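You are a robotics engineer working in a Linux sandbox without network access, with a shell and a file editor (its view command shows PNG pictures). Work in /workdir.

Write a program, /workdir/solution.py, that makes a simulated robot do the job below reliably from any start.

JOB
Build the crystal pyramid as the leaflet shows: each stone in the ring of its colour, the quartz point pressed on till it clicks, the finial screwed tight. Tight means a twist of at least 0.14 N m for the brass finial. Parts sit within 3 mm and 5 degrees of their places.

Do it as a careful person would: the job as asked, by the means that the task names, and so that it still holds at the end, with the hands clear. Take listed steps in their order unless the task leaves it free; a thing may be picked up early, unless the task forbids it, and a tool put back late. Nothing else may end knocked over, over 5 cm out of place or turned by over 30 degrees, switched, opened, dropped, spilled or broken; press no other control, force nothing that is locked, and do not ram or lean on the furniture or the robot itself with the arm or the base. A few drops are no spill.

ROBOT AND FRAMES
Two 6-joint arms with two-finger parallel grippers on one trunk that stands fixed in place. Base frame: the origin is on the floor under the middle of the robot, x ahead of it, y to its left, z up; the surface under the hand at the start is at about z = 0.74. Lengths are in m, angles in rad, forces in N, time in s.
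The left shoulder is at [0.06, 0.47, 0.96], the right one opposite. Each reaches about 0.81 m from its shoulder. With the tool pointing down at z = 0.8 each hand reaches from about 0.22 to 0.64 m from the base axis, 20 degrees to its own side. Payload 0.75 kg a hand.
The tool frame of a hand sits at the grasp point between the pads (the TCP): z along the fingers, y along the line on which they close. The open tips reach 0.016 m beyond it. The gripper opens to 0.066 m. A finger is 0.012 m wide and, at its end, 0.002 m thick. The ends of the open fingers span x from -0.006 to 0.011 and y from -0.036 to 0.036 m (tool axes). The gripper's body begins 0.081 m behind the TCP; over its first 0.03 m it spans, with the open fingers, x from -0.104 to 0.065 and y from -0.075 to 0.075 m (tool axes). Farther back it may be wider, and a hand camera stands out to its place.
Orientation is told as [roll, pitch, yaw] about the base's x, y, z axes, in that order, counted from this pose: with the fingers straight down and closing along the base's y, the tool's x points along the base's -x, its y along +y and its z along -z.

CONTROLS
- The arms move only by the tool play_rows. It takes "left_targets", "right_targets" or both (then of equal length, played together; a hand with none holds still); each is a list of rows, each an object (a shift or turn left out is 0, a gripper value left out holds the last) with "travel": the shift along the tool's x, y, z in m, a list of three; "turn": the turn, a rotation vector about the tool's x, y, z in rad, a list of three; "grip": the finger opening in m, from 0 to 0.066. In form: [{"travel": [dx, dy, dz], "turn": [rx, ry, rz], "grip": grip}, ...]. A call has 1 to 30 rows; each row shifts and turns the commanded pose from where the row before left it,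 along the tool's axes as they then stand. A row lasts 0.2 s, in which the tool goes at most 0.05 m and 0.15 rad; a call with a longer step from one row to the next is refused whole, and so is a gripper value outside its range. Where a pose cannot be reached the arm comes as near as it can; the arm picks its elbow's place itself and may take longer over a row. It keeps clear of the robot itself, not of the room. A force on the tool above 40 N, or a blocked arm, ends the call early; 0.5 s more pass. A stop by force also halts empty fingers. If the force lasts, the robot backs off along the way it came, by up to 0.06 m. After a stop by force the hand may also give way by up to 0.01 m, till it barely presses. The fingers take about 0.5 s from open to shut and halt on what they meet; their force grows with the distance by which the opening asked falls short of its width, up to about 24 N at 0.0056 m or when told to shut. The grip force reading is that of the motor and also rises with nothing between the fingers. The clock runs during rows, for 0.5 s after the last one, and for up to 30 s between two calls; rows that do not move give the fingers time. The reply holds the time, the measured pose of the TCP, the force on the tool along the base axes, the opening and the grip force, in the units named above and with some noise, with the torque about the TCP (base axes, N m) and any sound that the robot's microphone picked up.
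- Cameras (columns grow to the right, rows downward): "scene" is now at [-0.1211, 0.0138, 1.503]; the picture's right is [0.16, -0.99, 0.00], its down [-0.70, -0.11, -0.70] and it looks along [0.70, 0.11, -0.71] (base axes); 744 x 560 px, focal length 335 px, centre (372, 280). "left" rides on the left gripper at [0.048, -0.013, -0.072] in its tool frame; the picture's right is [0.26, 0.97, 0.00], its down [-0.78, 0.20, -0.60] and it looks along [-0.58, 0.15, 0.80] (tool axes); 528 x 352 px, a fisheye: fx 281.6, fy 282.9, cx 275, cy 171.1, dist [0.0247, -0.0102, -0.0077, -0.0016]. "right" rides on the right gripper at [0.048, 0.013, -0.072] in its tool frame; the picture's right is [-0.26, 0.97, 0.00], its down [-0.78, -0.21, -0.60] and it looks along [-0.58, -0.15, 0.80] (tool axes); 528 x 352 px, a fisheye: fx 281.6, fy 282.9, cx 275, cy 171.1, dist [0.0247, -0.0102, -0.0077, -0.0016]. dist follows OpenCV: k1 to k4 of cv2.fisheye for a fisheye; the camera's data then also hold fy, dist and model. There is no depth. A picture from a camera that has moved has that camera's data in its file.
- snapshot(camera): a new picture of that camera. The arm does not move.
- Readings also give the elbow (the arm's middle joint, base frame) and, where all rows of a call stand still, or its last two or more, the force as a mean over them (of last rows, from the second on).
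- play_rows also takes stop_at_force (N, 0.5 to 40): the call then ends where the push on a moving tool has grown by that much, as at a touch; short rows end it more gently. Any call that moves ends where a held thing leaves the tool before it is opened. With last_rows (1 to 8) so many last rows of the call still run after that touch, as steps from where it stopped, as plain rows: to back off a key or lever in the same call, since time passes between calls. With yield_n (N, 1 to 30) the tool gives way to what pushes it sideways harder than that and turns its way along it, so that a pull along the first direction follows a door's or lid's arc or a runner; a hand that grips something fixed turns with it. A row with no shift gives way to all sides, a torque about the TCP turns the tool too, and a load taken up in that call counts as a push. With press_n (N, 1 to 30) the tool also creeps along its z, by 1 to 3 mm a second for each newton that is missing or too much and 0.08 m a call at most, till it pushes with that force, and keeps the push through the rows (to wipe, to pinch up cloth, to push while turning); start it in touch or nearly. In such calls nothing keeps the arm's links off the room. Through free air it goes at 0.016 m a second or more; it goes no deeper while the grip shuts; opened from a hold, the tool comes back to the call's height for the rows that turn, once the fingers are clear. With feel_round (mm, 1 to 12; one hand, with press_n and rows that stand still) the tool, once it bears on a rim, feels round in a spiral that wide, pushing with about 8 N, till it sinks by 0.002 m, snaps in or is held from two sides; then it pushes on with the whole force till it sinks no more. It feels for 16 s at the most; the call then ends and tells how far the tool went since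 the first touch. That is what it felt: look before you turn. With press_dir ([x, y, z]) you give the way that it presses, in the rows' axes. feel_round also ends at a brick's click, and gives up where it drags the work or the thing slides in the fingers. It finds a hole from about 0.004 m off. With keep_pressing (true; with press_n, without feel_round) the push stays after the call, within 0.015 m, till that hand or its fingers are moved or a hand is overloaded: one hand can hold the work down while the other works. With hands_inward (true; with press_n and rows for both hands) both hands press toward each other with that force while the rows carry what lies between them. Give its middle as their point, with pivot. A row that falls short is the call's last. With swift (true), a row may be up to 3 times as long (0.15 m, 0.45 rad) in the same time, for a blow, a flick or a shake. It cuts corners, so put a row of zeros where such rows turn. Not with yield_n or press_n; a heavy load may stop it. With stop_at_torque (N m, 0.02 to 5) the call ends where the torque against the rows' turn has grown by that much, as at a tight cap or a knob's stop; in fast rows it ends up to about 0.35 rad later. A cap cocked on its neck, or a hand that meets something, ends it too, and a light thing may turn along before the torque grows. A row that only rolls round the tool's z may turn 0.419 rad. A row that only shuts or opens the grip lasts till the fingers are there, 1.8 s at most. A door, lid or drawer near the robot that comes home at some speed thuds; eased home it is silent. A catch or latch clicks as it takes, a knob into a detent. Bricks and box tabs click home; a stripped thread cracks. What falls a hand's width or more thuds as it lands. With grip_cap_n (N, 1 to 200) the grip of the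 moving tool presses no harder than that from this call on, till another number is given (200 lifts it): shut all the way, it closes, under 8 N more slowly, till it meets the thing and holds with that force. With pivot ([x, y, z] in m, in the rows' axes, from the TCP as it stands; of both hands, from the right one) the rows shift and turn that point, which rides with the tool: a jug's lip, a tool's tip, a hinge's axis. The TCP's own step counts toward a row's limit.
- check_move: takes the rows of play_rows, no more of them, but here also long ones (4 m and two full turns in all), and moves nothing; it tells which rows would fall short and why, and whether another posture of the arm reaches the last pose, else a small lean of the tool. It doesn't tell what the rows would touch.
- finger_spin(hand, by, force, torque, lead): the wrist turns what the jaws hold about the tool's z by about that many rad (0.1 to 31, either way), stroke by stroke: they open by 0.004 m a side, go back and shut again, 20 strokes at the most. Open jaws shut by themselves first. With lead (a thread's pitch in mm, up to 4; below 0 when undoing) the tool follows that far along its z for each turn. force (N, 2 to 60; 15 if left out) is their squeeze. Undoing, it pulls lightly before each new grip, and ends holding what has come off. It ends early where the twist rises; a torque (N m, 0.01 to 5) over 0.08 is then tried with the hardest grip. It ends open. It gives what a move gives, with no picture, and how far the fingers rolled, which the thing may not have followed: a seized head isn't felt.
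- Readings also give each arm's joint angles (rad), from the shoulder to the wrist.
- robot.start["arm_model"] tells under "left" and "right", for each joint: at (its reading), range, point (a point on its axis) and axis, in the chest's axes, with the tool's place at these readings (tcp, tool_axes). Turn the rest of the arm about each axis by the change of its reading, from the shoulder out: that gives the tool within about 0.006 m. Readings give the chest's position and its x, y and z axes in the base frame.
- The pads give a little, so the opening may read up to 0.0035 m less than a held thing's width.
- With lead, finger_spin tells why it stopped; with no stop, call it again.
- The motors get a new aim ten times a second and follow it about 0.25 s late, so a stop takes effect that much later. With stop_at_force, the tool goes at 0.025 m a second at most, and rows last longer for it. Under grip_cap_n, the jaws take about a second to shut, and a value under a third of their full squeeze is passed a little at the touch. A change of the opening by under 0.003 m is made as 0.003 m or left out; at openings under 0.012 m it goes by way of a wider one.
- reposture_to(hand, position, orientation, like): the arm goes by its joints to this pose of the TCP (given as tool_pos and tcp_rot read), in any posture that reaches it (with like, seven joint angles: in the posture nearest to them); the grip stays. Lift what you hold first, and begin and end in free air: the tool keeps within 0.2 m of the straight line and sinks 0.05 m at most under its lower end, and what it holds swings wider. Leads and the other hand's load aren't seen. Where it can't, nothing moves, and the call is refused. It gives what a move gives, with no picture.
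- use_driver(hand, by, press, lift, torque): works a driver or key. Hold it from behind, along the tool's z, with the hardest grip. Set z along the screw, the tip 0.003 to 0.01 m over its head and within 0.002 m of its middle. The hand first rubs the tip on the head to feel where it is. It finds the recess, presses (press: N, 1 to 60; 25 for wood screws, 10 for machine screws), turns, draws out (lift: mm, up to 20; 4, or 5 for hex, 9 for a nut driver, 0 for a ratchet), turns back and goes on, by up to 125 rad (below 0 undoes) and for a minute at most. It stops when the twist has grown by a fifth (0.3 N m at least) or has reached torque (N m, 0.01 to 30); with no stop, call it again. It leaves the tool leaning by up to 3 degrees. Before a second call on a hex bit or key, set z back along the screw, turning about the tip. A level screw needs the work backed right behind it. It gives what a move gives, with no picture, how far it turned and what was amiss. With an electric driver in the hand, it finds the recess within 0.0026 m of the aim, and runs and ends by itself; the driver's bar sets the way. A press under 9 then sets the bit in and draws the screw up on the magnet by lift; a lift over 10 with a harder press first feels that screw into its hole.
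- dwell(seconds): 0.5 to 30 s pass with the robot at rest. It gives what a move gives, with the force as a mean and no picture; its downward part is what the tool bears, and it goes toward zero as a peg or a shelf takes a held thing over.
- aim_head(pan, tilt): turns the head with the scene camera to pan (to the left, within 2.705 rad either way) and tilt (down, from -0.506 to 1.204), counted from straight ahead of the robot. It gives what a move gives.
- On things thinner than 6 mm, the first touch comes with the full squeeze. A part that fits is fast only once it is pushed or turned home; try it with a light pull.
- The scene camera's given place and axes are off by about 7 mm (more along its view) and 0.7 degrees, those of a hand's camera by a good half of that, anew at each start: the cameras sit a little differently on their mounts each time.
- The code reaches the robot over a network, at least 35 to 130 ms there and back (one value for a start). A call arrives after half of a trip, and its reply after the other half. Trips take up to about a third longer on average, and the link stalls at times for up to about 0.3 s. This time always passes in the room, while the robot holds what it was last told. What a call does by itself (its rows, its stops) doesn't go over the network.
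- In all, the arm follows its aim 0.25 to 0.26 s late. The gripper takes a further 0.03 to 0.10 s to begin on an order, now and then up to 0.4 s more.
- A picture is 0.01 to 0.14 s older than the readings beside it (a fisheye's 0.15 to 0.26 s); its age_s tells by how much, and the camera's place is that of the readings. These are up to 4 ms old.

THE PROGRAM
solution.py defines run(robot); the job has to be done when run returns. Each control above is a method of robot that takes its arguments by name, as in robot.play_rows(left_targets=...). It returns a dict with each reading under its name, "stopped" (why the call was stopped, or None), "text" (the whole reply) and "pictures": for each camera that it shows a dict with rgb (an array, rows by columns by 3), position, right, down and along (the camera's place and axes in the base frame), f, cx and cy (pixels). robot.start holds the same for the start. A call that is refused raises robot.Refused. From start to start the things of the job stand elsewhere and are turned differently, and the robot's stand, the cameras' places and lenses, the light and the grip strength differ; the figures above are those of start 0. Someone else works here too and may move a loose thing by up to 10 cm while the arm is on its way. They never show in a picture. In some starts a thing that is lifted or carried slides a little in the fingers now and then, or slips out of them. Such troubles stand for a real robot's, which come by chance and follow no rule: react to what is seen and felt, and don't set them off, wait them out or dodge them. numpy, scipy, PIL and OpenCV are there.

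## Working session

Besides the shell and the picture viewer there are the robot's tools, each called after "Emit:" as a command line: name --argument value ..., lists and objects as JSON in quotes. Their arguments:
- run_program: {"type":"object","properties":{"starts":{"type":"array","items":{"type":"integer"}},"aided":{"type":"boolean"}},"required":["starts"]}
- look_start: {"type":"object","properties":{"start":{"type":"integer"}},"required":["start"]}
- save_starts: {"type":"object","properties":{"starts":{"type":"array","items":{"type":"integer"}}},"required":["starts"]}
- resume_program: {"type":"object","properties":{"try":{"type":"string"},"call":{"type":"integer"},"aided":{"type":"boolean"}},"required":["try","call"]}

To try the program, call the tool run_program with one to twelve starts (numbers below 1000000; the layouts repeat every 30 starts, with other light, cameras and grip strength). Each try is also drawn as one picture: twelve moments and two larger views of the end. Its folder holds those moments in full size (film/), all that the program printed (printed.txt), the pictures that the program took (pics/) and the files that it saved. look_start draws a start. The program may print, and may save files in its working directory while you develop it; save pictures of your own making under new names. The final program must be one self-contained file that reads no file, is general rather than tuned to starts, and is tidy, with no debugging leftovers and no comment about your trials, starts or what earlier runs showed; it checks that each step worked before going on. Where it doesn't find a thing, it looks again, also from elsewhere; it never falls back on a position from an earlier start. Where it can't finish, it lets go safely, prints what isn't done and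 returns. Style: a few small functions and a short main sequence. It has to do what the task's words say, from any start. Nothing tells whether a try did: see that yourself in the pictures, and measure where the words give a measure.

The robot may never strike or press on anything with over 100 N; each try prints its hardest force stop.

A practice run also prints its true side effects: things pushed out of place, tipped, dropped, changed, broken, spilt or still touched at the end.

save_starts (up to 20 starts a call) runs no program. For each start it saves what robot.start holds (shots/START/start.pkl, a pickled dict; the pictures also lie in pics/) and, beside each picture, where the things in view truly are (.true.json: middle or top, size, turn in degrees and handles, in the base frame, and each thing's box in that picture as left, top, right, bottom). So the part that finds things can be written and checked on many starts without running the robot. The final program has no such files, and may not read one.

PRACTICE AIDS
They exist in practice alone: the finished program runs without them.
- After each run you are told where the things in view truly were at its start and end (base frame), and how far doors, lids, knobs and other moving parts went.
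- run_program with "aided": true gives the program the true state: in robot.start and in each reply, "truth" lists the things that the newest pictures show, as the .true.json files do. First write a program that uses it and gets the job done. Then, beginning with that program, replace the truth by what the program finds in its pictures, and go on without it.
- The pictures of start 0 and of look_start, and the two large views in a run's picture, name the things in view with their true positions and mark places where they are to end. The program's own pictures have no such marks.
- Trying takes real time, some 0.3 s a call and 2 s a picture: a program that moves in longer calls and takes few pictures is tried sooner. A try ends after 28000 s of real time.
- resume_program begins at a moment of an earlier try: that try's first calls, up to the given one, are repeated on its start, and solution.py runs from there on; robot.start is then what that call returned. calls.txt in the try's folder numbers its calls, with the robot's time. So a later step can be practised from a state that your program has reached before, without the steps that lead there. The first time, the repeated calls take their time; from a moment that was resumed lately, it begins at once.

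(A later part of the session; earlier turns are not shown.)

```bash
cd /workdir; cat src/f_arm.py src/g_calib.py
```

```text
# ---------------------------------------------------------------------------------------------- the arms

ELBOW_OFFSET, UPPER_ARM, FOREARM, WRIST, REACH = 0.0595, 0.3001, 0.3001, 0.1998, 0.6025
JOINT_LOW, JOINT_HIGH = np.array([-2.5, -1.7, 0.3, -2.9, 0.2, -3.0]), np.array([2.5, 1.215, 3.0, 2.9, 2.15, 3.0])
JOINT_PLAY = np.array([0.002, 0.0115, 0.005, 0.0014, 0.0025, 0.0014])
DECK_FRONT, DECK_TOP = 0.18, 0.845
OPEN = 0.066


def shoulder(side):
    return np.array([0.06, 0.47 * side, 0.96])


def forward(joints, side):
    return (yawed(-side * joints[0], shoulder(side)) @ pitched(joints[1]) @ pitched(joints[2], (ELBOW_OFFSET, 0, UPPER_ARM))
            @ yawed(-side * joints[3], (0, 0, FOREARM)) @ pitched(joints[4]) @ yawed(-side * joints[5]) @ frame((0, 0, WRIST)))


def inverse(pose, side):
    """The elbow-up joint angles for a tool pose; out of reach, the elbow comes out straight."""
    wrist = pose[:3, 3] - WRIST * pose[:3, 2] - shoulder(side)
    upper, crook = np.hypot(ELBOW_OFFSET, UPPER_ARM), np.arctan2(ELBOW_OFFSET, UPPER_ARM)
    bend = np.arccos(np.clip((wrist @ wrist - upper ** 2 - FOREARM ** 2) / (2 * upper * FOREARM), -1, 1))
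    lift = np.arctan2(norm(wrist[:2]), wrist[2]) - np.arctan2(FOREARM * np.sin(bend), upper + FOREARM * np.cos(bend))
    hand = (yawed(heading(wrist)) @ pitched(lift + bend))[:3, :3].T @ pose[:3, :3]
    return np.array([-side * heading(wrist), lift - crook, bend + crook, -side * heading(hand[:, 2]),
                     np.arccos(np.clip(hand[2, 2], -1, 1)), -side * np.arctan2(hand[2, 1], -hand[2, 0])])


class Arm:
    """One arm: its readings, its calibration, what it holds and its basic moves."""
    shape = HAND

    def __init__(self, robot, name):
        self.robot, self.name, self.side = robot, name, 1 if name == 'left' else -1
        self.offsets, self.base, self.tool = np.zeros(6), np.eye(4), np.eye(4)
        self.mount, self.lens, self.mat, self.left_bound = MOUNTS[self.side], MOUNTS[self.side], None, 0.62
        self.load, self.hold, self.first_hold, self.heard = None, None, None, ''
        self.note(robot.start)
        self.sent, self.taut, self.adrift = self.joints, np.zeros(6), True

    def note(self, reply):
        read = frame(reply[self.name + '_tool_pos'], Rotation.from_euler('xyz', reply[self.name + '_tcp_rot']).as_rotvec())
        self.joints, self.opening, self.reply = inverse(read @ DOWN, self.side), reply[self.name + '_width'], reply
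        self.heard += str(reply.get('heard') or '')
        if self.load:
            self.load.pose = self.pose @ self.hold

    @property
    def pose(self):
        return self.pose_at(self.joints)

    def pose_at(self, joints):
        return self.base @ forward(joints + self.offsets, self.side) @ self.tool

    def joints_for(self, pose):
        return inverse(inv(self.base) @ pose @ inv(self.tool), self.side) - self.offsets

    def room(self, joints):
        """The hand's gap to the robot's deck, as the controller reckons it, and to the furniture at the table's left end."""
        read = carry(forward(joints, self.side), HAND.skin)
        deck = np.maximum(read[:, 0] - DECK_FRONT, read[:, 2] - DECK_TOP).min()
        return min(deck, self.left_bound - carry(self.pose_at(joints), HAND.skin)[:, 1].max())

    def slack(self, pose):
        """How far the arm would be from its limits at a pose, in radians; below zero it is out of reach."""
        joints = self.joints_for(pose)
        slack = min((joints - JOINT_LOW).min(), (JOINT_HIGH - joints).min(), joints[2] + self.offsets[2] - JOINT_LOW[2])
        return slack if slack < 0 else min(slack, 18 * self.room(joints))

    def within_reach(self, pose):
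        """The pose, drawn in towards the shoulder as far as need be."""
        wrist = carry(inv(self.base) @ pose, np.array([0, 0, -WRIST])) - shoulder(self.side)
        excess = norm(wrist[:2]) - max(REACH ** 2 - wrist[2] ** 2, 0) ** 0.5
        return frame(-max(excess, 0) * unit(wrist * (1, 1, 0))) @ pose

    def bearing(self, place):
        return heading(place[:2] - shoulder(self.side)[:2])

    def rest_pose(self):
        place = np.array([0.28, 0.47 * self.side, 1.05])
        return pointing(self.bearing(place), 0, place)

    def rows(self, path):
        poses = [forward(joints, self.side) for joints in [self.sent, *path]]
        for before, after in zip(poses, poses[1:]):
            step = screw(inv(before) @ after)
            count = int(max(norm(step[:3]) / 0.048, norm(step[3:]) / 0.145)) + 1
            for k in range(count):
                travel = frame(turn=-step[3:] * k / count)[:3, :3] @ step[:3] / count
                yield {'travel': travel.tolist(), 'turn': (step[3:] / count).tolist()}

    def play(self, path, grip=None, **options):
        """Sends the arm through a list of joint angles, a row each. Gives the reason if it was stopped."""
        rows, stopped = list(self.rows(path)), None
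        if grip is not None:
            rows[0]['grip'] = float(np.clip(grip, 0, OPEN))
        while rows and not stopped:
            self.note(self.robot.play_rows(**{self.name + '_targets': rows[:30]}, **options))
            rows, stopped = rows[30:], self.reply['stopped'] or next((key for key in self.reply if 'out of reach' in key), None)
        self.sent, self.adrift = self.joints if stopped else path[-1], self.adrift or bool(stopped) or 'press_n' in options
        if self.load and self.opening < 0.4 * self.load.width:
            lost, self.load = self.load, None
            lost.pose = None
            raise Trouble(f'the {lost.name} has slipped out of the fingers')
        return stopped

    def steer(self, path, grip=None, **options):
        """Follows a list of tool poses from where the arm is, taking up each joint's play where it turns back.

        Tells whether it met something; that is a trouble unless the options ask to stop at a force.
        """
        commands, last, command = [], self.joints, self.sent
        for goal in (self.joints_for(self.within_reach(pose)) for pose in path):
            taut = np.clip(self.taut + (goal - last) / 0.002, -1, 1)
            command = command + goal - last + (taut - self.taut) * JOINT_PLAY
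            commands.append(command)
            self.taut, last = taut, goal
        stopped = self.play(commands, grip, **options)
        if stopped and not options:
            raise Trouble(stopped)
        return bool(stopped)

    def glide(self, goal, grip=None):
        self.steer(between(self.pose, goal, 0.012), grip)

    def plumb(self, goal, step=0.02, **options):
        """Goes straight down or up to a pose, slowing towards the end; what is amiss sideways is put right at once."""
        height = self.pose[2, 3] - goal[2, 3]
        count = int(1.5 * abs(height) / step) + 1
        return self.steer([raised(goal, height * (1 - np.sin(np.pi / 2 * (k + 1) / count))) for k in range(count)], **options)

    def touch(self, goal, force=8):
        """Goes gently down towards a pose, and tells whether it met something on the way."""
        return self.plumb(goal, 0.004, stop_at_force=force)

    def press(self, force, rows=1, **options):
        self.play([self.sent] * rows, press_n=force, press_dir=(-self.pose[2, :3]).tolist(), **options)

    def grip(self, opening):
        self.play([self.sent], opening)

    def arc(self, start, end):
        """Joint angles on the way between two sets of them, with no sag under the straight line."""
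        first, last = forward(start, self.side), forward(end, self.side)
        count = int(max(norm(last[:3, 3] - first[:3, 3]) / 0.028, np.abs(end - start).max() / 0.09)) + 2
        for share in (1 - np.cos(np.pi * np.arange(1, count + 1) / count)) / 2:
            pose = forward(start + share * (end - start), self.side)
            lifted = inverse(raised(pose, max(first[2, 3] + share * (last[2, 3] - first[2, 3]) - pose[2, 3], 0)), self.side)
            yield lifted if lifted[2] > JOINT_LOW[2] else start + share * (end - start)

    def sweep(self, goal, grip=None):
        """Moves by the joints to a pose in free air."""
        if self.slack(goal) < -0.03:
            raise Trouble('a pose is out of reach')
        end = self.joints_for(goal)
        if self.adrift:
            self.reposture(self.joints)
        self.taut = np.clip(self.taut + (end - self.sent) / 0.01, -1, 1)
        stopped = self.play(list(self.arc(self.sent, end)), grip)
        if stopped:
            raise Trouble(stopped)

    def reposture(self, joints):
        """Goes to some joint angles as an absolute aim, after which the commanded pose is known again."""
        pose = forward(joints, self.side)
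        self.note(self.robot.reposture_to(hand=self.name, position=pose[:3, 3].tolist(), like=np.insert(joints, 2, 0).tolist(),
                                          orientation=Rotation.from_matrix((pose @ DOWN)[:3, :3]).as_euler('xyz').tolist()))
        self.sent, self.adrift = joints, False

    def picture(self):
        picture = Picture(self.robot.snapshot(camera=self.name)['pictures'][self.name], self.pose @ self.lens, self.mount, self.opening)
        picture.joints = self.joints
        if self.mat is not None:
            picture.classify(self.mat)
        return picture


# ---------------------------------------------------------------------------------------------- calibration

# Three straight edges of a finger, in millimetres, y counted from its pad.
FINGER_EDGES = np.array([[(-1.12, -0.14, 16.85), (-21.76, 5.61, -40.06)], [(4.76, -0.15, 16.8), (-1.12, -0.14, 16.85)],
                         [(17.63, 21.29, -27.52), (7.69, -0.2, 22.19)]])


def find_mount(arm, pictures):
    """The camera's true place on the hand, from the outline of the open fingers."""
    steps = np.linspace(0.08, 0.92, 16)[:, None]
    edges = [np.c_[(a + steps * (b - a) + (0, OPEN / 2 / MM, 0)) * (1, side, 1), np.tile(unit(b - a) * (side, 1, side), (16, 1))]
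             for a, b in FINGER_EDGES for side in (1, -1)]
    fingers, blend = Shape(marks=edges), copy.copy(pictures[0])
    blend.pose, blend.fingers, blend.light = MOUNTS[arm.side], [], np.mean([picture.light for picture in pictures], 0)
    points, _, normals, _ = outline(blend, fingers, np.eye(4), ())
    shifts = np.stack(np.meshgrid(*[np.arange(-0.016, 0.0161, 0.0016)] * 3), -1).reshape(-1, 3)
    pixels, bright = blend.project(points + shifts[:, None]), np.log(blend.light.mean(2) + 0.05)
    scores = (sample(bright, pixels + 4 * normals) - sample(bright, pixels - 4 * normals)).mean(1)
    pose, quality, _ = fit([blend], fingers, frame(shifts[scores.argmax()]), [0.005] * 3 + [0.0045] * 3, radii=(5, 3, 2, 2, 2))
    if quality < 0.5:
        raise Trouble('the fingers do not show in the hand camera')
    return inv(pose) @ MOUNTS[arm.side]


def views_of(arm, target, heights):
    """Tool poses at some heights whose camera shows the target clear of the fingers, the easiest first."""
    poses, sight = [], arm.mount[:3, :3] @ unit(np.array([0, -0.28, 1]))
    for swing, tilt, lean, height in itertools.product((-1.1, -0.6, 0, 0.6, 1.1), (0, 0.25, 0.5, 0.75), (-0.25, 0, 0.25), heights):
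        pose = pointing(arm.bearing(target) + swing, tilt) @ frame(turn=(lean, 0, 0))
        eye, ray = carry(pose, arm.mount[:3, 3]), pose[:3, :3] @ sight
        pose[:3, 3] = target - eye + ray * (height + eye[2] - target[2]) / ray[2]
        if arm.slack(pose) > 0.1 and pose[0, 3] > 0.26:
            poses.append((abs(swing) + abs(tilt - 0.25) + 2 * abs(lean) + 0.2 / arm.slack(pose), pose))
    return [pose for _, pose in sorted(poses, key=lambda pair: pair[0])]


def most_unlike(arm, poses, count):
    """Some of the poses, as unlike each other in their joint angles as can be."""
    joints, chosen = np.array([arm.joints_for(pose) * (1, 1, 1, 1, 1, 0.5) for pose in poses]), [0][:len(poses)]
    while len(chosen) < min(count, len(poses)):
        chosen.append(int(norm(joints[:, None] - joints[chosen], axis=2).min(1).argmax()))
    return [poses[k] for k in sorted(chosen, key=lambda k: joints[k, 5])]


def find_plinth(picture, guess, others=(), reach=0.09):
    """The plinth's pose as one hand picture shows it, with the share of its edges found and their information."""
    survey = Survey([picture], guess[:2, 3] - 0.13 - reach, guess[:2, 3] + 0.13 + reach)
    _, pose = next(survey.search(PLINTH, [yawed(heading(guess[:, 0]) + turn) for turn in np.arange(-0.24, 0.25, 0.06)]))
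    return fit([picture], PLINTH, pose, [0.03] * 3 + [0.1] * 3, others, radii=(10, 8, 6, 4, 3, 2, 2))


def solve_offsets(arms, sightings, plinths):
    """Sets each arm's joint offsets, base, tool and lens so that they explain all sightings, and gives the plinth poses.

    A sighting is (arm, joint angles, number of the plinth pose, plinth in the camera, information matrix).
    """
    whiteners = [inv(np.linalg.cholesky(inv(information) + np.diag([0.0003] * 3 + [0.0018] * 3) ** 2)) for *_, information in sightings]
    own_spreads = [0.04] * 6 + [0.0015, 0.0015, 0.001] + [0.001, 0.001, 0.002, 0.003, 0.003]
    spreads = np.r_[own_spreads, own_spreads, np.tile([0.02, 0.02, 0.05], len(plinths))]
    centre = np.concatenate([np.zeros(28)] + [np.r_[pose[:2, 3], heading(pose[:, 0])] for pose in plinths])

    def adopt(numbers):
        for arm, own in zip(arms, numbers[:28].reshape(2, 14)):
            arm.offsets, arm.base, arm.tool = own[:6], frame(own[6:9]), frame((*own[9:11], 0), (*own[12:], 0))
            arm.lens = frame(own[11] * unit(PAD[:3, 3] - arm.mount[:3, 3])) @ arm.mount
        return [yawed(yaw, (x, y, TABLE)) for x, y, yaw in numbers[28:].reshape(-1, 3)]

    def misses(numbers):
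        placed = adopt(numbers)
        errors = [screw(inv(arm.pose_at(joints) @ arm.lens @ seen) @ placed[k]) for arm, joints, k, seen, _ in sightings]
        return np.concatenate([w @ e for w, e in zip(whiteners, errors)] + [(numbers - centre) / spreads])

    rough = least_squares(misses, centre, x_scale=spreads, max_nfev=3).x
    return adopt(least_squares(misses, rough, x_scale=spreads, loss='soft_l1', f_scale=2, max_nfev=5).x)
```

```bash
cd /workdir; cat src/h_bench.py src/i_plan.py; cat dev/trace.py dev/n.sh dev/pv.py
```

```text
# ---------------------------------------------------------------------------------------------- the bench

LOW, HIGH = np.array([0.15, -0.6]), np.array([0.82, 0.68])
OWN_BODY = np.concatenate([block_points(0.1, 0.16, -0.6, 0.6, 0.1)[::3] + (0, 0, TABLE)]
                          + [ring(0.075, 24) + (0.06, 0.47 * side, z) for side in (1, -1) for z in np.arange(0.86, 1.05, 0.02)])


def best_first(pairs):
    return sorted(pairs, key=lambda pair: -pair[0])


def cheapest_first(pairs):
    return sorted(pairs, key=lambda pair: pair[0])


def upright(pose):
    return yawed(heading(pose[:, 0]), (*pose[:2, 3], TABLE))


def longest_run(values):
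    """The first and last index of the stretch with the greatest sum."""
    sums = np.cumsum(values)
    last = (sums - np.minimum.accumulate(sums)).argmax()
    return np.array([sums[:last + 1].argmin(), last])


class Bench:
    """What is known of the table and of the things on it."""

    def __init__(self, robot):
        self.robot, self.arms = robot, [Arm(robot, 'left'), Arm(robot, 'right')]
        self.plinth = Part('plinth', PLINTH, (0, 81.6, 24), 22, order=4, aims=RIM_AIMS)
        self.rack, self.parts = Part('rack', RACK, order=1), kit()
        self.clutter, self.mat, self.head_error, self.berth = OWN_BODY, None, np.eye(4), np.zeros(2)
        self.sightings, self.plinth_poses = [], []

    def other(self, arm):
        return self.arms[arm is self.arms[0]]

    def things(self, *but):
        return [thing for thing in (self.plinth, self.rack, *self.parts) if thing.pose is not None and thing not in but]

    def loose(self, *but):
        return [part for part in self.things(self.plinth, self.rack, *but) if not part.fitted]

    def obstacles(self, *but):
        return [self.clutter] + [thing.skin for thing in self.things(*but)]

    def known(self, *but):
        return np.concatenate([np.zeros((0, 3))] + self.obstacles(*but)[1:])

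    def put(self, thing, pose):
        """Notes where a thing is; what is fitted to the plinth goes with it."""
        thing.pose = upright(pose) if thing is self.plinth else pose
        for part in self.parts:
            if part.fitted:
                part.pose = self.plinth.pose @ part.seat

    def head_picture(self):
        data = self.robot.snapshot(camera='scene')['pictures']['scene']
        axes = Rotation.from_matrix(np.array([data['right'], data['down'], data['along']]).T)
        picture = Picture(data, self.head_error @ frame(data['position'], axes.as_rotvec()))
        picture.classify(mat_colour([picture]))
        return picture

    def map_table(self, pictures):
        """Finds the mat, and takes whatever hides the wood beside or behind it as a heap to keep clear of."""
        survey = Survey(pictures, LOW, HIGH, self.known())
        mat, wood, places = survey.layer(0, ('mat',)), survey.layer(0, ('wood',)), survey.grid
        middle = (np.abs(places - (0.44, 0.05)) < (0.1, 0.33))[..., ::-1]
        (x0, x1), (y0, y1) = (longest_run((mat * middle[..., k:k + 1]).sum(1 - k) @ (1, -0.6)) * survey.CELL + LOW[k] for k in (0, 1))
        self.mat = np.array([(x0, y0), (x1, y0), (x1, y1), (x0, y1)])
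        outside = (places[..., 0] > x0 + 0.05) & ((places < (x0, y0)) | (places > (x1, y1))).any(2)
        hidden = cv2.morphologyEx((outside & (wood @ (1, -0.2) < 0)).astype('u1'), cv2.MORPH_OPEN, np.ones((5, 5)))
        depth = cv2.distanceTransform(cv2.morphologyEx(hidden, cv2.MORPH_CLOSE, np.ones((15, 15))), cv2.DIST_L2, 3) * survey.CELL
        heap = np.dstack([places, TABLE + np.minimum(3 * depth, 0.2)])[::4, ::4]
        self.clutter = np.r_[OWN_BODY, heap[(depth[::4, ::4] > 0) & (depth[::4, ::4] < 0.1)]]
        self.arms[0].left_bound = max(y1 + 0.27, 0.6)

    def weigh(self, thing, pictures, guess, loose=False, shape=None):
        """Fits a resting thing to some pictures, starting from a guess. Gives the weight of the evidence and the pose."""
        shape, others, points = shape or thing.shape, self.things(thing), carry(guess, thing.shape.skin)
        lean = 0.25 if loose else 0.04 if thing.shape in RACKED else 0.002
        spread, foot = [0.01, 0.01, 0.008 if loose else 0.001, lean, lean, 0.1], frame((*points[:, :2].mean(0), points[:, 2].min()))
        radii = (12, 8, 6, 4, 3, 2, 2)[len(pictures) > 3:]
        pose, quality, _ = fit(pictures, shape, guess, spread, others, radii, inv(guess) @ foot)
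        return quality * colour_match(pictures, shape, pose, others), pose

    def search(self, thing, pictures, stances, about=None, level=0.0, shape=None):
        """Searches the table, or the part of it about a pose, for a thing. Gives pairs of evidence and pose, the best first."""
        low, high = (LOW, HIGH) if about is None else (about[:2, 3] - 0.15, about[:2, 3] + 0.15)
        known = self.known(thing, self.plinth, self.rack) if level else self.known(thing)
        likely, found = list(Survey(pictures, low, high, known).search(shape or thing.shape, stances, 4, level)), []
        for score, rough in likely:
            if score >= 0.6 * likely[0][0]:
                evidence, pose = self.weigh(thing, pictures, rough, level > 0, shape)
                found.append((evidence * min(score / 0.4, 1), pose))
        return best_first(found)

    def spot(self, thing, pictures):
        """Brings a resting thing's pose up to date from close pictures; it may have been moved some way."""
        evidence, pose = self.weigh(thing, pictures, thing.pose)
        if evidence < 0.45:
            stances = [frame((*-thing.pose[:2, 3], -TABLE)) @ thing.pose] if thing.order > 4 else thing.stances
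            evidence, pose = best_first([(1.2 * evidence, pose)] + self.search(thing, pictures, stances, thing.pose))[0]
        if evidence < 0.3:
            raise Trouble(f'the {thing.name} is not where it was')
        self.put(thing, pose)

    def spot_plinth(self, picture):
        """The plinth's pose as a close picture shows it, which takes up what is left of the arm's error there."""
        others = self.things(self.plinth) + [arm for arm in self.arms if arm.mount is not picture.mount]
        for _ in range(2):
            pose, quality, _ = fit([picture], PLINTH, self.plinth.pose, [0.003, 0.003, 0.001, 0.004, 0.004, 0.02], others, (14, 10, 6, 4, 3, 2, 2))
            if quality > 0.55:
                self.put(self.plinth, pose)
                return pose
            self.spot(self.plinth, [picture])
        raise Trouble('the plinth does not show clearly')

    def in_seat(self, part, pictures):
        """Tells whether some pictures show a part in its place on the plinth."""
        seat, others = self.plinth.pose @ part.seat, self.things(part)
        pose, quality, _ = fit(pictures, part.shape, seat, [0.0012] * 3 + [0.012] * 3, others, (8, 6, 4, 3, 2, 2))
        astray = norm(carry(pose, part.shape.skin) - carry(seat, part.shape.skin), axis=1).max()
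        return quality > 0.45 and colour_match(pictures, part.shape, pose, others) > 0.35 and astray < 0.0045


class Floor:
    """How far each place on the table is from some obstacles and from a line round the mat and the strip left of it."""
    CELL = 0.003

    def __init__(self, mat, clouds):
        self.free = np.zeros(((HIGH - LOW) / self.CELL).astype(int), 'u1')
        corners = np.array(self.cells(mat + [(0, 0), (0, 0), (0, 0.09), (0, 0.09)]))[::-1].T.astype('i4')
        cv2.polylines(cv2.fillConvexPoly(self.free, corners, 1), [corners], True, 1, int(0.04 / self.CELL))
        self.free[self.cells(np.concatenate(clouds))] = 0
        self.gaps = cv2.distanceTransform(self.free, cv2.DIST_L2, 3) * self.CELL

    def cells(self, points):
        cells = np.clip(np.round((points[..., :2] - LOW) / self.CELL).astype(int), 0, np.array(self.free.shape) - 1)
        return cells[..., 0], cells[..., 1]

    def room(self, places, points):
        """For each place, the least gap of some points set about it."""
        return self.gaps[self.cells(places[:, None, :2] + points[:, :2])].min(1)


# ---------------------------------------------------------------------------------------------- planning

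SPARE_TO_TAKE, SPARE_TO_LEAVE, LEAST_GAP, TOLL = 0.012, 0.008, 0.0015, 4
Plan = collections.namedtuple('Plan', 'cost arm grasp goal')
NO_PLAN = Plan(np.inf, None, None, None)


class Space:
    """The obstacles about a hand with some opening; those with a finite toll can be cleared away."""

    def __init__(self, arm, clouds, opening, tolls=np.inf):
        self.arm, self.points, self.blocks, self.tolls = arm, np.concatenate(clouds), hand_blocks(opening, arm.side), tolls
        self.owners = np.repeat(np.arange(len(clouds)), [len(cloud) for cloud in clouds])

    def gaps(self, pose):
        """The gap between the hand and each obstacle, the table last, up to 0.03."""
        local, gaps = carry(inv(pose), self.points), np.full(self.owners[-1] + 2, 0.03)
        near = (np.abs(local - (-0.02, 0, -0.12)) < (0.12, 0.11, 0.17)).all(1)
        np.minimum.at(gaps, self.owners[near], gaps_to_blocks(self.blocks, local[near]))
        gaps[-1] = min(carry(pose, HAND_EDGES)[:, 2].min() - TABLE, 0.03)
        return gaps

    def gaps_on_the_way(self, pose):
        return np.minimum(self.gaps(pose), self.gaps(raised(pose, 0.025)))

    def strain(self, pose, rise):
        """How awkward it is to come down to a pose from some height: tight, tilted or at the end of the reach."""
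        if abs(pose[2, 1]) > 0.35 or pose[2, 2] > -0.5:
            return np.inf
        slack = self.arm.slack(pose)
        if min(slack, self.arm.slack(raised(pose, rise))) < 0.03:
            return np.inf
        gaps, stretch = self.gaps_on_the_way(pose), norm(pose[:3, 3] - WRIST * pose[:3, 2] - shoulder(self.arm.side))
        tight = np.where(gaps < LEAST_GAP, self.tolls, 0.006 / np.maximum(gaps, LEAST_GAP) - 0.2).sum()
        return tight + 0.2 / slack + 20 * max(stretch - 0.52, 0) + 6 * (1 + pose[2, 2])


class Planner:
    """Plans grips and places for one part. Loose parts in the way cost a toll; reserved points are kept clear of."""

    def __init__(self, bench, part, toll=np.inf, reserved=()):
        self.bench, self.part, self.toll = bench, part, toll
        self.reserved = [points[points[:, 2] < TABLE + part.height + 0.02] for points in reserved]
        self.loose, self.obstacles = bench.loose(part), bench.obstacles(part)
        self.tolls = np.array([np.inf, *(toll if thing in self.loose else np.inf for thing in bench.things(part)), np.inf])

    def space(self, arm, spare):
        return Space(arm, self.obstacles, self.part.width + spare, self.tolls)

    def shunning(self, pose):
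        """The extra strain of tool poses like those with which the part has given trouble."""
        return sum(2 * np.exp(-norm(screw(inv(old) @ pose) * (10, 10, 10, 2, 2, 2)) ** 2) for old in self.part.shunned)

    def grips(self, arm):
        """The grips in which the hand's body clears the part, with the extra strain of holding it high up."""
        part, body = self.part, hand_blocks(0, arm.side)[4:]
        return [(40 * ((grip @ PAD)[2, 3] - part.pinch[2]), grip) for grip in part.grips
                if gaps_to_blocks(body, carry(inv(grip), part.shape.skin)).min() > 0.004]

    def grasps(self, arm):
        """For each grip, its easiest turn where the part is: the strain, the grip and the tool pose in the part's frame."""
        part, space, found = self.part, self.space(arm, SPARE_TO_TAKE), []
        for extra, grip in self.grips(arm):
            options = [turn @ grip for turn in turns(part.order)]
            strains = [space.strain(part.pose @ grasp, 0.04) + self.shunning(part.pose @ grasp) for grasp in options]
            found += [(min(strains) + extra, grip, options[int(np.argmin(strains))])] if min(strains) < np.inf else []
        return found

    def best(self, arm, options, goal, facing=None):
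        """The easiest of the grasps with which the part can also be brought to a goal; the camera likes to face a place."""
        space, best = self.space(arm, SPARE_TO_LEAVE), NO_PLAN
        for cost, grip, grasp in cheapest_first(options):
            for turn in turns(self.part.order) if cost < best.cost else []:
                tool = goal @ turn @ grip
                total = cost + space.strain(tool, self.part.depth + 0.04) + self.shunning(tool)
                if facing is not None:
                    total += 0.4 + 4 * (facing - tool[:3, 3])[:2] @ tool[:2, 0]
                if total < best.cost:
                    best = Plan(total, arm, grasp, tool @ inv(grasp))
        return best

    def seating(self, ideal=False):
        """The easiest way to seat the part, taking it where it is or at an ideal place. The finial is held straight, to be spun."""
        plinth, least_upright, plans = self.bench.plinth.pose, 0.999 if self.part.shape is FINIAL else 0.8, []
        for arm in self.bench.arms:
            options = [(extra, grip, grip) for extra, grip in self.grips(arm)] if ideal else self.grasps(arm)
            options = [option for option in options if -option[1][2, 2] > least_upright]
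            plans.append(self.best(arm, options, plinth @ self.part.seat, plinth[:3, 3]))
        return cheapest_first(plans)[0]

    def free_spots(self, arm, stances):
        """A few resting poses with room about them, within reach of an arm and handy for the left one."""
        bench, part, places = self.bench, self.part, slab_points(0.22, 0.66, -0.4, 0.56, TABLE, 0.012)
        floor, bare = (Floor(bench.mat, bench.obstacles(part, *gone) + self.reserved) for gone in ([], self.loose))
        moved, spots, chosen = norm((places - part.pose[:3, 3])[:, :2], axis=1), [], []
        for stance in stances:
            pinches = places[:, None] + [carry(stance @ turn, part.pinch) for turn in turns(4)]
            left, own = (norm((pinches - shoulder(side))[..., :2], axis=2).min(1) for side in (1, arm.side))
            drawbacks = [left - 0.48, 8 * (left - 0.55), own - 0.55, 0.32 - left, 0.27 - places[:, 0], 0.04 - moved]
            costs = 2 * moved + 20 * np.maximum(drawbacks, 0).sum(0)
            points = carry(stance, part.shape.skin[::len(part.shape.skin) // 60 + 1])
            room, bare_room = floor.room(places, points), bare.room(places, points)
            totals = costs + np.where(room > 0.016, 0.04 / room.clip(0.016, 0.05), self.toll + 0.04 / bare_room.clip(0.016, 0.05))
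            spots += [(totals[k], frame(places[k]) @ stance) for k in np.flatnonzero((bare_room > 0.016) & (totals < np.inf))]
        for cost, spot in cheapest_first(spots)[:400]:
            if all(norm(spot[:2] - other[:2]) > 0.04 for _, other in chosen):
                chosen.append((cost, spot))
        return chosen[:6]

    def resting(self, options):
        """The easiest way to stand the part somewhere handy with one of each arm's grasps; failing that, to lay it down."""
        part, plans = self.part, [NO_PLAN]
        for stances in (turns(1 if part.order > 4 else 4, np.pi / 2), part.lying([self.bench.arms[0].bearing(part.pose[:3, 3])])):
            for arm, own in options.items():
                for cost, spot in self.free_spots(arm, stances) if own else []:
                    plan = self.best(arm, own, spot)
                    plans.append(plan._replace(cost=plan.cost + cost))
            if cheapest_first(plans)[0].arm:
                break
        return cheapest_first(plans)[0]

    def ferrying(self):
        return self.resting({arm: self.grasps(arm) for arm in self.bench.arms})

    def routes(self):
        """Ways to slide the plinth into easy reach of the left arm, best first, as the poses passed."""
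        floor, routes = Floor(self.bench.mat, self.bench.obstacles(self.part, *self.loose)), []
        start, yaw, edge = self.part.pose[:3, 3], heading(self.part.pose[:, 0]), PLINTH.marks[:96:2, :3]
        ends, loose = slab_points(0.28, 0.54, -0.05, 0.4, TABLE, 0.01), [part.skin[::5] for part in self.loose]
        reaches = norm((ends - shoulder(1))[:, :2], axis=1)
        drawbacks = 4 * np.maximum(reaches - 0.43, 0) + 5 * np.maximum(0.34 - ends[:, 0], 0)
        for end_yaw in (yaw, np.round(yaw / (np.pi / 2)) * np.pi / 2):
            rooms = floor.room(ends, carry(yawed(end_yaw), edge))
            for k, share in itertools.product(np.flatnonzero((np.abs(reaches - 0.44) < 0.05) & (rooms > 0.016)), (0.5, 0.75, 1)):
                via = start + (ends[k] - start) * (share, 1 - share, 0)
                places = np.r_[np.linspace(start, via, 8), np.linspace(via, ends[k], 8)[1:]]
                route = [yawed(np.interp(n, (1, 8), (yaw, end_yaw)), place) for n, place in enumerate(places)]
                gaps = floor.gaps[floor.cells(np.array([carry(pose, edge) for pose in route]))].min(1)
                if gaps.min() >= min(gaps[0] - 0.001, 0.012):
                    back = inv(route[3:])[:, :2]
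                    blocking = sum(np.abs(back[..., :3] @ points.T + back[..., 3:]).max(1).min() < 0.11 for points in loose)
                    cost = norm(np.diff(places, axis=0), axis=1).sum() + 0.1 * blocking + 0.1 * abs(end_yaw - yaw)
                    routes.append((cost + drawbacks[k] + 0.003 / rooms[k], route))
        return [route for _, route in cheapest_first(routes)]

    def sliding(self, arm):
        """The best route for the plinth along which a grip on its rim lasts, as the goal of a plan."""
        space = self.space(arm, SPARE_TO_LEAVE)
        for route in self.routes()[:60]:
            plans = [NO_PLAN]
            for grasp in (turn @ grip for turn in turns(4) for grip in self.part.grips):
                if all(arm.slack(pose @ grasp) > 0.15 for pose in route):
                    cost = np.mean([space.strain(pose @ grasp, 0.04) for pose in route[::2]]) + self.shunning(route[0] @ grasp)
                    plans.append(Plan(cost, arm, grasp, route))
            if cheapest_first(plans)[0].arm:
                return cheapest_first(plans)[0]
        return NO_PLAN

    def in_the_way(self, plan, route):
        """The loose parts that hinder a plan on which the part passes some poses, and the points that must stay clear."""
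        tools = [pose @ plan.grasp for pose in (self.part.pose, *route)]
        passed = np.concatenate([carry(pose, self.part.shape.skin) for pose in route])
        space, tree = Space(plan.arm, [self.bench.clutter] + [part.skin for part in self.loose], self.part.width + SPARE_TO_TAKE), KDTree(passed[:, :2])
        gaps = np.min([space.gaps_on_the_way(tool) for tool in tools], 0)[1:]
        parts = [part for part, gap in zip(self.loose, gaps) if gap < LEAST_GAP or tree.query(part.skin[:, :2])[0].min() < 0.014]
        return parts, [passed] + [carry(tool, HAND.skin) for tool in tools]


# ---- development tracing (not part of the final program)
import pickle as _pk, time as _tm, traceback as _tb
np.set_printoptions(suppress=True, linewidth=250, precision=1)
_D = {'n': 0, 't': 0, 'depth': 0, 'pic': 0, 'bench': None}
def note(*a):
    with open('notes.txt', 'a') as f: print('%4d %5.0f' % (_D['n'], _D['t']), ' ' * _D['depth'], *[round(float(x), 2) if isinstance(x, (float, np.floating)) else x for x in a], file=f)
def keep(*a):
    with open('keep.pkl', 'ab') as f: _pk.dump(a, f)
class _Log:
    def __init__(s, robot):
        s._r, s.start, s.Refused = robot, robot.start, robot.Refused
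        s._put('start', {}, robot.start)
    def _put(s, name, kw, o):
        d = {k: v for k, v in o.items() if k != 'pictures'}; _D['t'] = d.get('t', _D['t'])
        with open('log.pkl', 'ab') as f: _pk.dump((_D['n'], name, kw, d), f)
    def __getattr__(s, name):
        def call(**kw):
            try: o = getattr(s._r, name)(**kw)
            except s.Refused as e: note('REFUSED', name, e); raise
            _D['n'] += 1; s._put(name, kw, o)
            odd = {k: v for k, v in o.items() if not k.startswith(('left_', 'right_', 'chest', 'head pan')) and k not in ('t', 'text', 'pictures', 'truth') and v and 'joints allow' not in k and 'changed by as much' not in str(v) and 'it sank' not in str(v)}
            opts = {k: v for k, v in kw.items() if k in ('press_n', 'feel_round', 'stop_at_force', 'by')}
            if odd and name != 'snapshot': note('>', name, opts, odd)
            return o
        return call
def _short(x):
    if isinstance(x, (Part, Arm)): return x.name
    if isinstance(x, Plan): return 'plan(%.1f %s %s)' % (x.cost, x.arm and x.arm.name, None if x.grasp is None else round(np.degrees(np.arcsin(-x.grasp[2, 0]))))
    if isinstance(x, np.ndarray) and x.shape == (4, 4): return str(np.round(x[:3, 3] * 1e3).astype(int))
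    if isinstance(x, (bool, str)): return str(x)
    return ''
def _wrap(name):
    f = globals()[name]
    def g(*a, **k):
        quiet = False
        if not quiet: note(name, *[s for s in map(_short, a) if s], _short(a[2].pose) if name == 'pick' else '')
        _D['depth'] += 1
        try: r = f(*a, **k)
        except Trouble as e:
            if not hasattr(e, 'told'): note('TROUBLE', e); e.told = 1
            raise
        finally: _D['depth'] -= 1
        if quiet: note(name, _short(r))
        return r
    globals()[name] = g
for _n in TRACED:
    if _n in globals(): _wrap(_n)
_NAMES = {id(v): k for k, v in list(globals().items()) if isinstance(v, Shape)}; _NAMES.update({id(v): k for k, v in STONE.items()})
_fit, _picture, _plumb, _press, _grip, _binit, _search, _in_seat, _solve = fit, Arm.picture, Arm.plumb, Arm.press, Arm.grip, Bench.__init__, Bench.search, Bench.in_seat, solve_offsets
def fit(pictures, shape, pose, spread, others=(), *a, **k):
    r = _fit(pictures, shape, pose, spread, others, *a, **k); p = pictures[0]
    if len(pictures) <= 3 and hasattr(p, 'number') and id(shape) in _NAMES:
        for p in pictures: keep('fit', getattr(p, 'number', 0), _NAMES[id(shape)], pose, r[0], r[1], p.pose, [(_NAMES.get(id(o.shape)), o.pose) for o in others], spread)
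        if getattr(p, 'number', 0) >= _D['pic'] - 1: note('fit', '#%d' % p.number, _NAMES[id(shape)], 'q%.2f' % r[1], 'c%.2f' % colour_match(pictures, shape, r[0], others), screw(inv(pose) @ r[0]) * 1e3)
    return r
def _pic(s):
    p = _picture(s); _D['pic'] += 1; p.number = _D['pic']; keep('pic', p.number, _D['n'], s.side, p.pose, s.mount, s.opening, s.mat, s.joints); return p
def _z(s): return (s.load.pose[2, 3] - TABLE) * 1e3 if s.load else ((s.pose @ PAD)[2, 3] - TABLE) * 1e3
def _pl(s, goal, step=0.02, **k):
    r = _plumb(s, goal, step, **k); miss = (s.pose @ PAD - goal @ PAD)[:3, 3] * 1e3
    keep('plumb', _D['n'], s.side, goal, s.pose, step, k, r)
    if k: note('touch', 'MET' if r else '', miss, 'z', _z(s), np.array(s.reply[s.name + '_ft_force']))
    return r
def _pr(s, *a, **k):
    before = s.pose; r = _press(s, *a, **k); note('pressed', a, (s.pose - before)[:3, 3] * 1e3, 'z', _z(s), np.array(s.reply[s.name + '_ft_force'])); return r
def _gr(s, o, *a, **k):
    r = _grip(s, o, *a, **k)
    if o == 0: note('grip', s.opening * 1e3)
    return r
def _bi(s, robot): _binit(s, robot); _D['bench'] = s
def _se(s, thing, *a, **k):
    r = _search(s, thing, *a, **k); note('search', thing.name, k.get('level', ''), *['%.2f@%s%s' % (e, _short(p), '' if p[2, 2] > 0.7 else 'L') for e, p in r]); return r
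def _ins(s, part, *a):
    r = _in_seat(s, part, *a); note('in_seat', part.name, r); return r
def solve_offsets(arms, sightings, plinths):
    r = _solve(arms, sightings, plinths); E = np.array([screw(inv(a.pose_at(j) @ a.lens @ seen) @ r[k]) for a, j, k, seen, _ in sightings]) * 1e3
    note('solved', len(sightings), 'rms', np.sqrt((E ** 2).mean(0)), 'lens', np.array([norm((a.lens - a.mount)[:3, 3]) * 1e3 for a in arms])); return r
Arm.picture, Arm.plumb, Arm.press, Arm.grip, Bench.__init__, Bench.search, Bench.in_seat = _pic, _pl, _pr, _gr, _bi, _se, _ins
def _plan_note(name):
    f = getattr(Planner, name)
    def g(s, *a, **k):
        r = f(s, *a, **k); note(name, s.part.name, 'ideal' if k else '', _short(r)); return r
    setattr(Planner, name, g)
for _n in ('seating', 'resting', 'sliding'): _plan_note(_n)
def _state():
    b = _D['bench']
    return dict(bench={k: v for k, v in b.__dict__.items() if k not in ('robot', 'arms', 'plinth', 'rack', 'parts', 'sightings')},
                arms=[{k: v for k, v in a.__dict__.items() if k not in ('robot', 'reply', 'load')} for a in b.arms],
                parts=[{k: v for k, v in p.__dict__.items() if k in ('pose', 'last_rest', 'shunned', 'fitted', 'fast')} for p in [b.plinth, b.rack] + b.parts],
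                sightings=[(s[0].side, *s[1:]) for s in b.sightings])
def _checkpoint(name):
    f = globals()[name]
    def g(*a, **k): keep('state', _D['n'], name, _short(a[-1]), _state()); return f(*a, **k)
    globals()[name] = g
for _n in ('fit_part', 'take_stock', 'inspect'): _checkpoint(_n)
_run = run
def run(robot):
    try: _run(_Log(robot))
    except Exception: note(_tb.format_exc()); print(_tb.format_exc()[-300:])
    keep('state', _D['n'], 'end', '', _state()); note('END cpu', _tm.process_time())
#!/bin/bash
# dev/n.sh run_dir from to [pattern]
awk -v a=${2:-0} -v b=${3:-99999} '($1+0>=a && $1+0<=b)' runs/$1/notes.txt | grep -v "play_rows {[^}]*} {\"[a-z]* joints allow" | grep -v "force on the tool changed by as much" | sed -E 's/"[a-z]+ joints allow a turn[^]]*\],? ?//; s/ +/ /g; s/\[ /[/g; s/\{.stop_at_force.: ([0-9]+)\}/F\1/' | grep -E "${4:-.}" | cut -c1-220 | head -${N:-70}
"""pv.py run numbers... : draws traced fits on the hand pictures"""
import sys; sys.path.insert(0,'/workdir/dev')
from S import *
SH={k:v for k,v in globals().items() if isinstance(v,Shape)}; SH.update(STONE)
def pics_of(d):
    K=kept(d); files=sorted(f for f in glob.glob(d+'/pics/*.png') if 'scene' not in f and not f.split('/')[-1].startswith('000'))
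    files.sort(key=lambda f:int(f.split('/')[-1].split('_')[0]))
    P={k[1]:k for k in K if k[0]=='pic'}; F={}
    for k in K:
        if k[0]=='fit': F.setdefault(k[1],[]).append(k)
    return files,P,F,K
def getpic(files,P,n,classify=True):
    _,num,call,side,pose,mount,opening,mat,joints=P[n]; p=Picture(loadpic(files[n-1]),pose,mount,opening); p.joints=joints; p.side=side
    if mat is not None and classify: p.classify(mat)
    return p
if __name__=='__main__':
    d='/workdir/runs/'+sys.argv[1]; files,P,F,K=pics_of(d); ims=[]; opts=dict(a.split('=') for a in sys.argv[2:] if '=' in a)
    sc=float(opts.get('s',1.5)); box=int(opts.get('box',0))
    for n in [int(a) for a in sys.argv[2:] if '=' not in a]:
        p=getpic(files,P,n,False); last={}
        for f in F.get(n,[]):
            if f[2] not in last or f[5]>last[f[2]][5]-0.02: last[f[2]]=f
            p.pose=f[6]
        items=[(SH[k],f[4]) for k,f in last.items() if not(box and k=='PLINTH' and len(last)>1)]
        im=draw(p,[] if 'raw' in opts and not box else items,box or None,sc,gamma=float(opts.get('g',0.8))); cv2.putText(im,str(n),(5,18),0,0.6,(0,255,255),2); ims.append(im)
    grid(ims,'/tmp/v.png',int(opts.get('c',2)))
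```

```bash
cd /workdir; for s in 90 95 99 103 114 118; do echo "== $s"; n=$(grep -n "fit_part finial" runs/015_start$s/notes.txt | head -1 | cut -d: -f1); tail -n +$n runs/015_start$s/notes.txt | grep -E "finger_spin|in_seat|touch|TROUBLE|grip|END" | cut -c1-420 | head -12; done
```

```text
== 90
 655  1260     touch  [-0.4 -0.9 -0. ] z 18.09 [ 0.7 -1.5  1.1]
 656  1261     touch  [ 0.5 -0.1  0.3] z 13.39 [-1.2 -1.8  2.1]
 657  1262     grip 25.6
 665  1273     touch MET [-1.3 -0.6  4.4] z 0.46 [-1.  -1.3 -0.3]
 681  1304    touch  [ 0.2 -1.  -0.4] z 17.2 [-1.   3.8  1.4]
 682  1305    touch  [ 0.2 -1.4  1.1] z 13.7 [-0.2  0.7  0.5]
 683  1306    touch  [ 0.1 -1.6  0.1] z 12.71 [ 0.7 -1.5  0.2]
 684  1307    grip 26.0
 692  1319    touch  [-0.3 -0.2  0.3] z 189.5 [ 0.3 -0.8  0.8]
 693  1320    touch MET [-1.5  0.8 12.5] z 183.67 [-2.3  4.3 -1.4]
 694  1366    > finger_spin {'by': 31} {'stopped': 'the grip shut on nothing', 'fingers rolled': 6.353, 'strokes': 3}
 696  1368    > finger_spin {'by': 31} {'stopped': 'the jaws are shut, and hold nothing'}
== 95
 663  1354    touch  [ 0.3  1.1 -0.4] z 17.18 [ 0.2 -0.3  1.9]
 664  1355    touch  [-0.2 -0.1 -0.1] z 12.47 [0.1 0.6 1.2]
 665  1356    grip 26.0
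 674  1373    touch  [ 0.9  1.4 -4.5] z 183.52 [0.4 0.4 0.7]
 675  1374    touch MET [ 0.2 -0.7 13.4] z 183.39 [-1.3  0.5  0.7]
 676  1418    > finger_spin {'by': 31} {'stopped': 'the grip shut on nothing', 'fingers rolled': 10.472, 'strokes': 4}
 678  1420    > finger_spin {'by': 31} {'stopped': 'the jaws are shut, and hold nothing'}
 683  1424   in_seat finial True
 694  1448   in_seat disc True
 694  1448   in_seat coil True
 694  1448   in_seat quartz point True
 694  1448   in_seat tall post True
== 99
 643  1255     touch  [1.  1.1 0.4] z 18.31 [0.4 0.1 1.5]
 644  1256     touch  [0.2 0.3 0.6] z 13.53 [0.8 0.3 0.9]
 645  1257     grip 25.8
 653  1272     touch MET [-0.1  0.5  4.8] z 0.83 [-1.4 -1.5  1.5]
 666  1295    touch  [-0.7 -0.   0.3] z 18.39 [ 0.9 -0.9  1.5]
 667  1296    touch  [-0.3  1.1 -1.7] z 11.41 [-0.4  2.1  1.2]
 668  1297    grip 25.8
 676  1310    touch  [-0.5  0.3 -0.5] z 187.94 [ 1.  -0.6  1.6]
 677  1311    touch MET [ 1.9 -0.5 12.3] z 182.68 [ 0.6 -1.   0.7]
 678  1374    > finger_spin {'by': 31} {'fingers rolled': 20.42, 'strokes': 7}
 680  1436    > finger_spin {'by': 31} {'fingers rolled': 12.566, 'strokes': 5}
 685  1441   in_seat finial True
== 103
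 792  1705     touch  [-2.7 -0.1 -2.5] z 15.39 [-0.9 -1.4  1. ]
 793  1706     touch  [0.6 0.1 0. ] z 12.97 [-0.2 -1.2  0.6]
 794  1707     grip 26.1
 802  1722     touch MET [0.1 0.1 5.2] z 1.2 [-0.1 -0.2  0.3]
 815  1748    touch  [ 1.4 -0.6  1.7] z 19.72 [ 0.6 -1.2  1.6]
 816  1750    touch  [-2.   2.4 -2. ] z 11.0 [-0.6  3.4  1.6]
 817  1751    grip 25.7
 825  1767    touch  [-1.4  0.1 -1.5] z 186.58 [-2.2  2.8  1. ]
 826  1768    touch MET [ 1.2 -1.2 13.3] z 183.38 [-0.7  1.3 -1.2]
 827  1829    > finger_spin {'by': 31} {'fingers rolled': 17.977, 'strokes': 7}
 829  1899    > finger_spin {'by': 31} {'fingers rolled': 15.882, 'strokes': 6}
 834  1903   in_seat finial True
== 114
 597  1162     touch  [-0.6  0.  -0.2] z 17.94 [1.  0.8 1.3]
 598  1162     touch  [-1.   0.6 -0.7] z 12.4 [-2.6 -0.9  0.9]
 599  1163     grip 25.8
 607  1177     touch MET [-0.7 -1.   4. ] z -0.04 [-1.7 -3.2 -1.1]
 622  1206    touch  [ 0.1 -0.7  2.3] z 20.17 [-0.4  0.1  1.1]
 623  1207    touch  [ 0.7 -0.6 -0.2] z 12.7 [ 0.4 -1.   1.3]
 624  1208    grip 25.8
 633  1230    touch  [-1.2 -0.5  0.4] z 189.05 [-0.3 -1.3  0.2]
 634  1231    touch MET [ 0.1 -1.1 11.8] z 182.46 [-0.4  0.5  1. ]
 635  1294    > finger_spin {'by': 31} {'fingers rolled': 20.246, 'strokes': 7}
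 637  1354    > finger_spin {'by': 31} {'fingers rolled': 15.708, 'strokes': 6}
 642  1358   in_seat finial True
== 118
 937  1810    touch  [-0.2  0.2  1.3] z 19.71 [-0.2  0.2  1.4]
 938  1811    touch  [-0.5  0.4 -0.9] z 12.6 [-3.6 -0.3  1.5]
 939  1812    grip 26.3
 947  1823    touch  [-0.1 -0.3  0.2] z 188.78 [ 0.5 -0.7  0.3]
 948  1824    touch MET [ 1.5 -1.1 12.7] z 183.29 [0.  0.4 0.9]
 949  1886    > finger_spin {'by': 31} {'fingers rolled': 20.42, 'strokes': 7}
 951  1904    > finger_spin {'by': 31} {'stopped': 'the grip shut on nothing'}
 956  1908   in_seat finial True
 968  1930   in_seat disc True
 968  1930   in_seat coil False
 968  1930   in_seat quartz point True
 968  1930   in_seat tall post True
```

```bash
cd /workdir; cat dev/S.py dev/build.py; ls runs/015_start90 runs/015_start90/film
```

```text
import glob as _g, pickle, json, sys, time
for _f in sorted(_g.glob('/workdir/src/*.py')): exec(compile(open(_f).read(),_f,'exec'))
np.set_printoptions(precision=2,suppress=True,linewidth=200)
glob=_g
def loadpic(f):
    f=f[:-4] if f.endswith('.png') else f
    p=json.load(open(f+'.json')); p['rgb']=cv2.imread(f+'.png')[...,::-1].copy(); return p
def campose(p):
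    T=np.eye(4); T[:3,:3]=Rotation.from_matrix(np.array([p['right'],p['down'],p['along']]).T).as_matrix(); T[:3,3]=p['position']; return T
def draw(pic,items,box=None,scale=3,others=(),gamma=1):
    im=cv2.resize((255*(pic.rgb[...,::-1]/255.)**gamma).astype('u1'),None,fx=scale,fy=scale,interpolation=cv2.INTER_CUBIC); allp=[]
    for shape,pose in items:
        P,uv,nr,b=outline(pic,shape,pose,others); allp.append(uv)
        for (u,v),k in zip((uv+.5)*scale-.5,b): cv2.circle(im,(int(round(u)),int(round(v))),0 if scale<3 else 1,(255,255,0) if k else (0,255,0),-1)
    if box:
        uv=np.concatenate(allp); c=(uv.min(0)+uv.max(0))/2*scale if len(uv) else np.array([0,0]); im=cv2.getRectSubPix(im,(box,box),tuple(np.round(c)))
    return im
def grid(ims,out,cols=4):
    h=max(i.shape[0] for i in ims); w=max(i.shape[1] for i in ims); M=np.zeros((-(-len(ims)//cols)*h,cols*w,3),'u1')
    for k,im in enumerate(ims): M[k//cols*h:k//cols*h+im.shape[0],k%cols*w:k%cols*w+im.shape[1]]=im
    cv2.imwrite(out,M)
def readlog(d):
    out=[]
    with open(d+'/log.pkl','rb') as f:
        while True:
            try: out.append(pickle.load(f))
            except EOFError: return out
def kept(d):
    out=[]
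    with open(d+'/keep.pkl','rb') as f:
        while True:
            try: out.append(pickle.load(f))
            except EOFError: return out
import sys,glob
TRACED="\nTRACED = 'get_bearings calibrate look_around fit_part ferry pick set_down insert take_stock look_for put_aside post_watcher screw_tight click_home inspect'.split()\n"
def source(): return ''.join(open(f).read() for f in sorted(glob.glob('/workdir/src/*.py')))
def traced(extra=''): return source()+extra+TRACED+open('/workdir/dev/trace.py').read()
if __name__=='__main__':
    open('/workdir/solution.py','w').write((source() if sys.argv[1:]==['final'] else traced(''.join(open(f).read() for f in sys.argv[1:]))).rstrip()+'\n')
runs/015_start90:
calls.txt
film
film.png
keep.pkl
log.pkl
notes.txt
pics
printed.txt
solution.py

runs/015_start90/film:
00_0s.png
01_43s.png
02_85s.png
03_124s.png
04_217s.png
05_313s.png
06_491s.png
07_701s.png
08_911s.png
09_1064s.png
10_1242s.png
11_1397s.png
```

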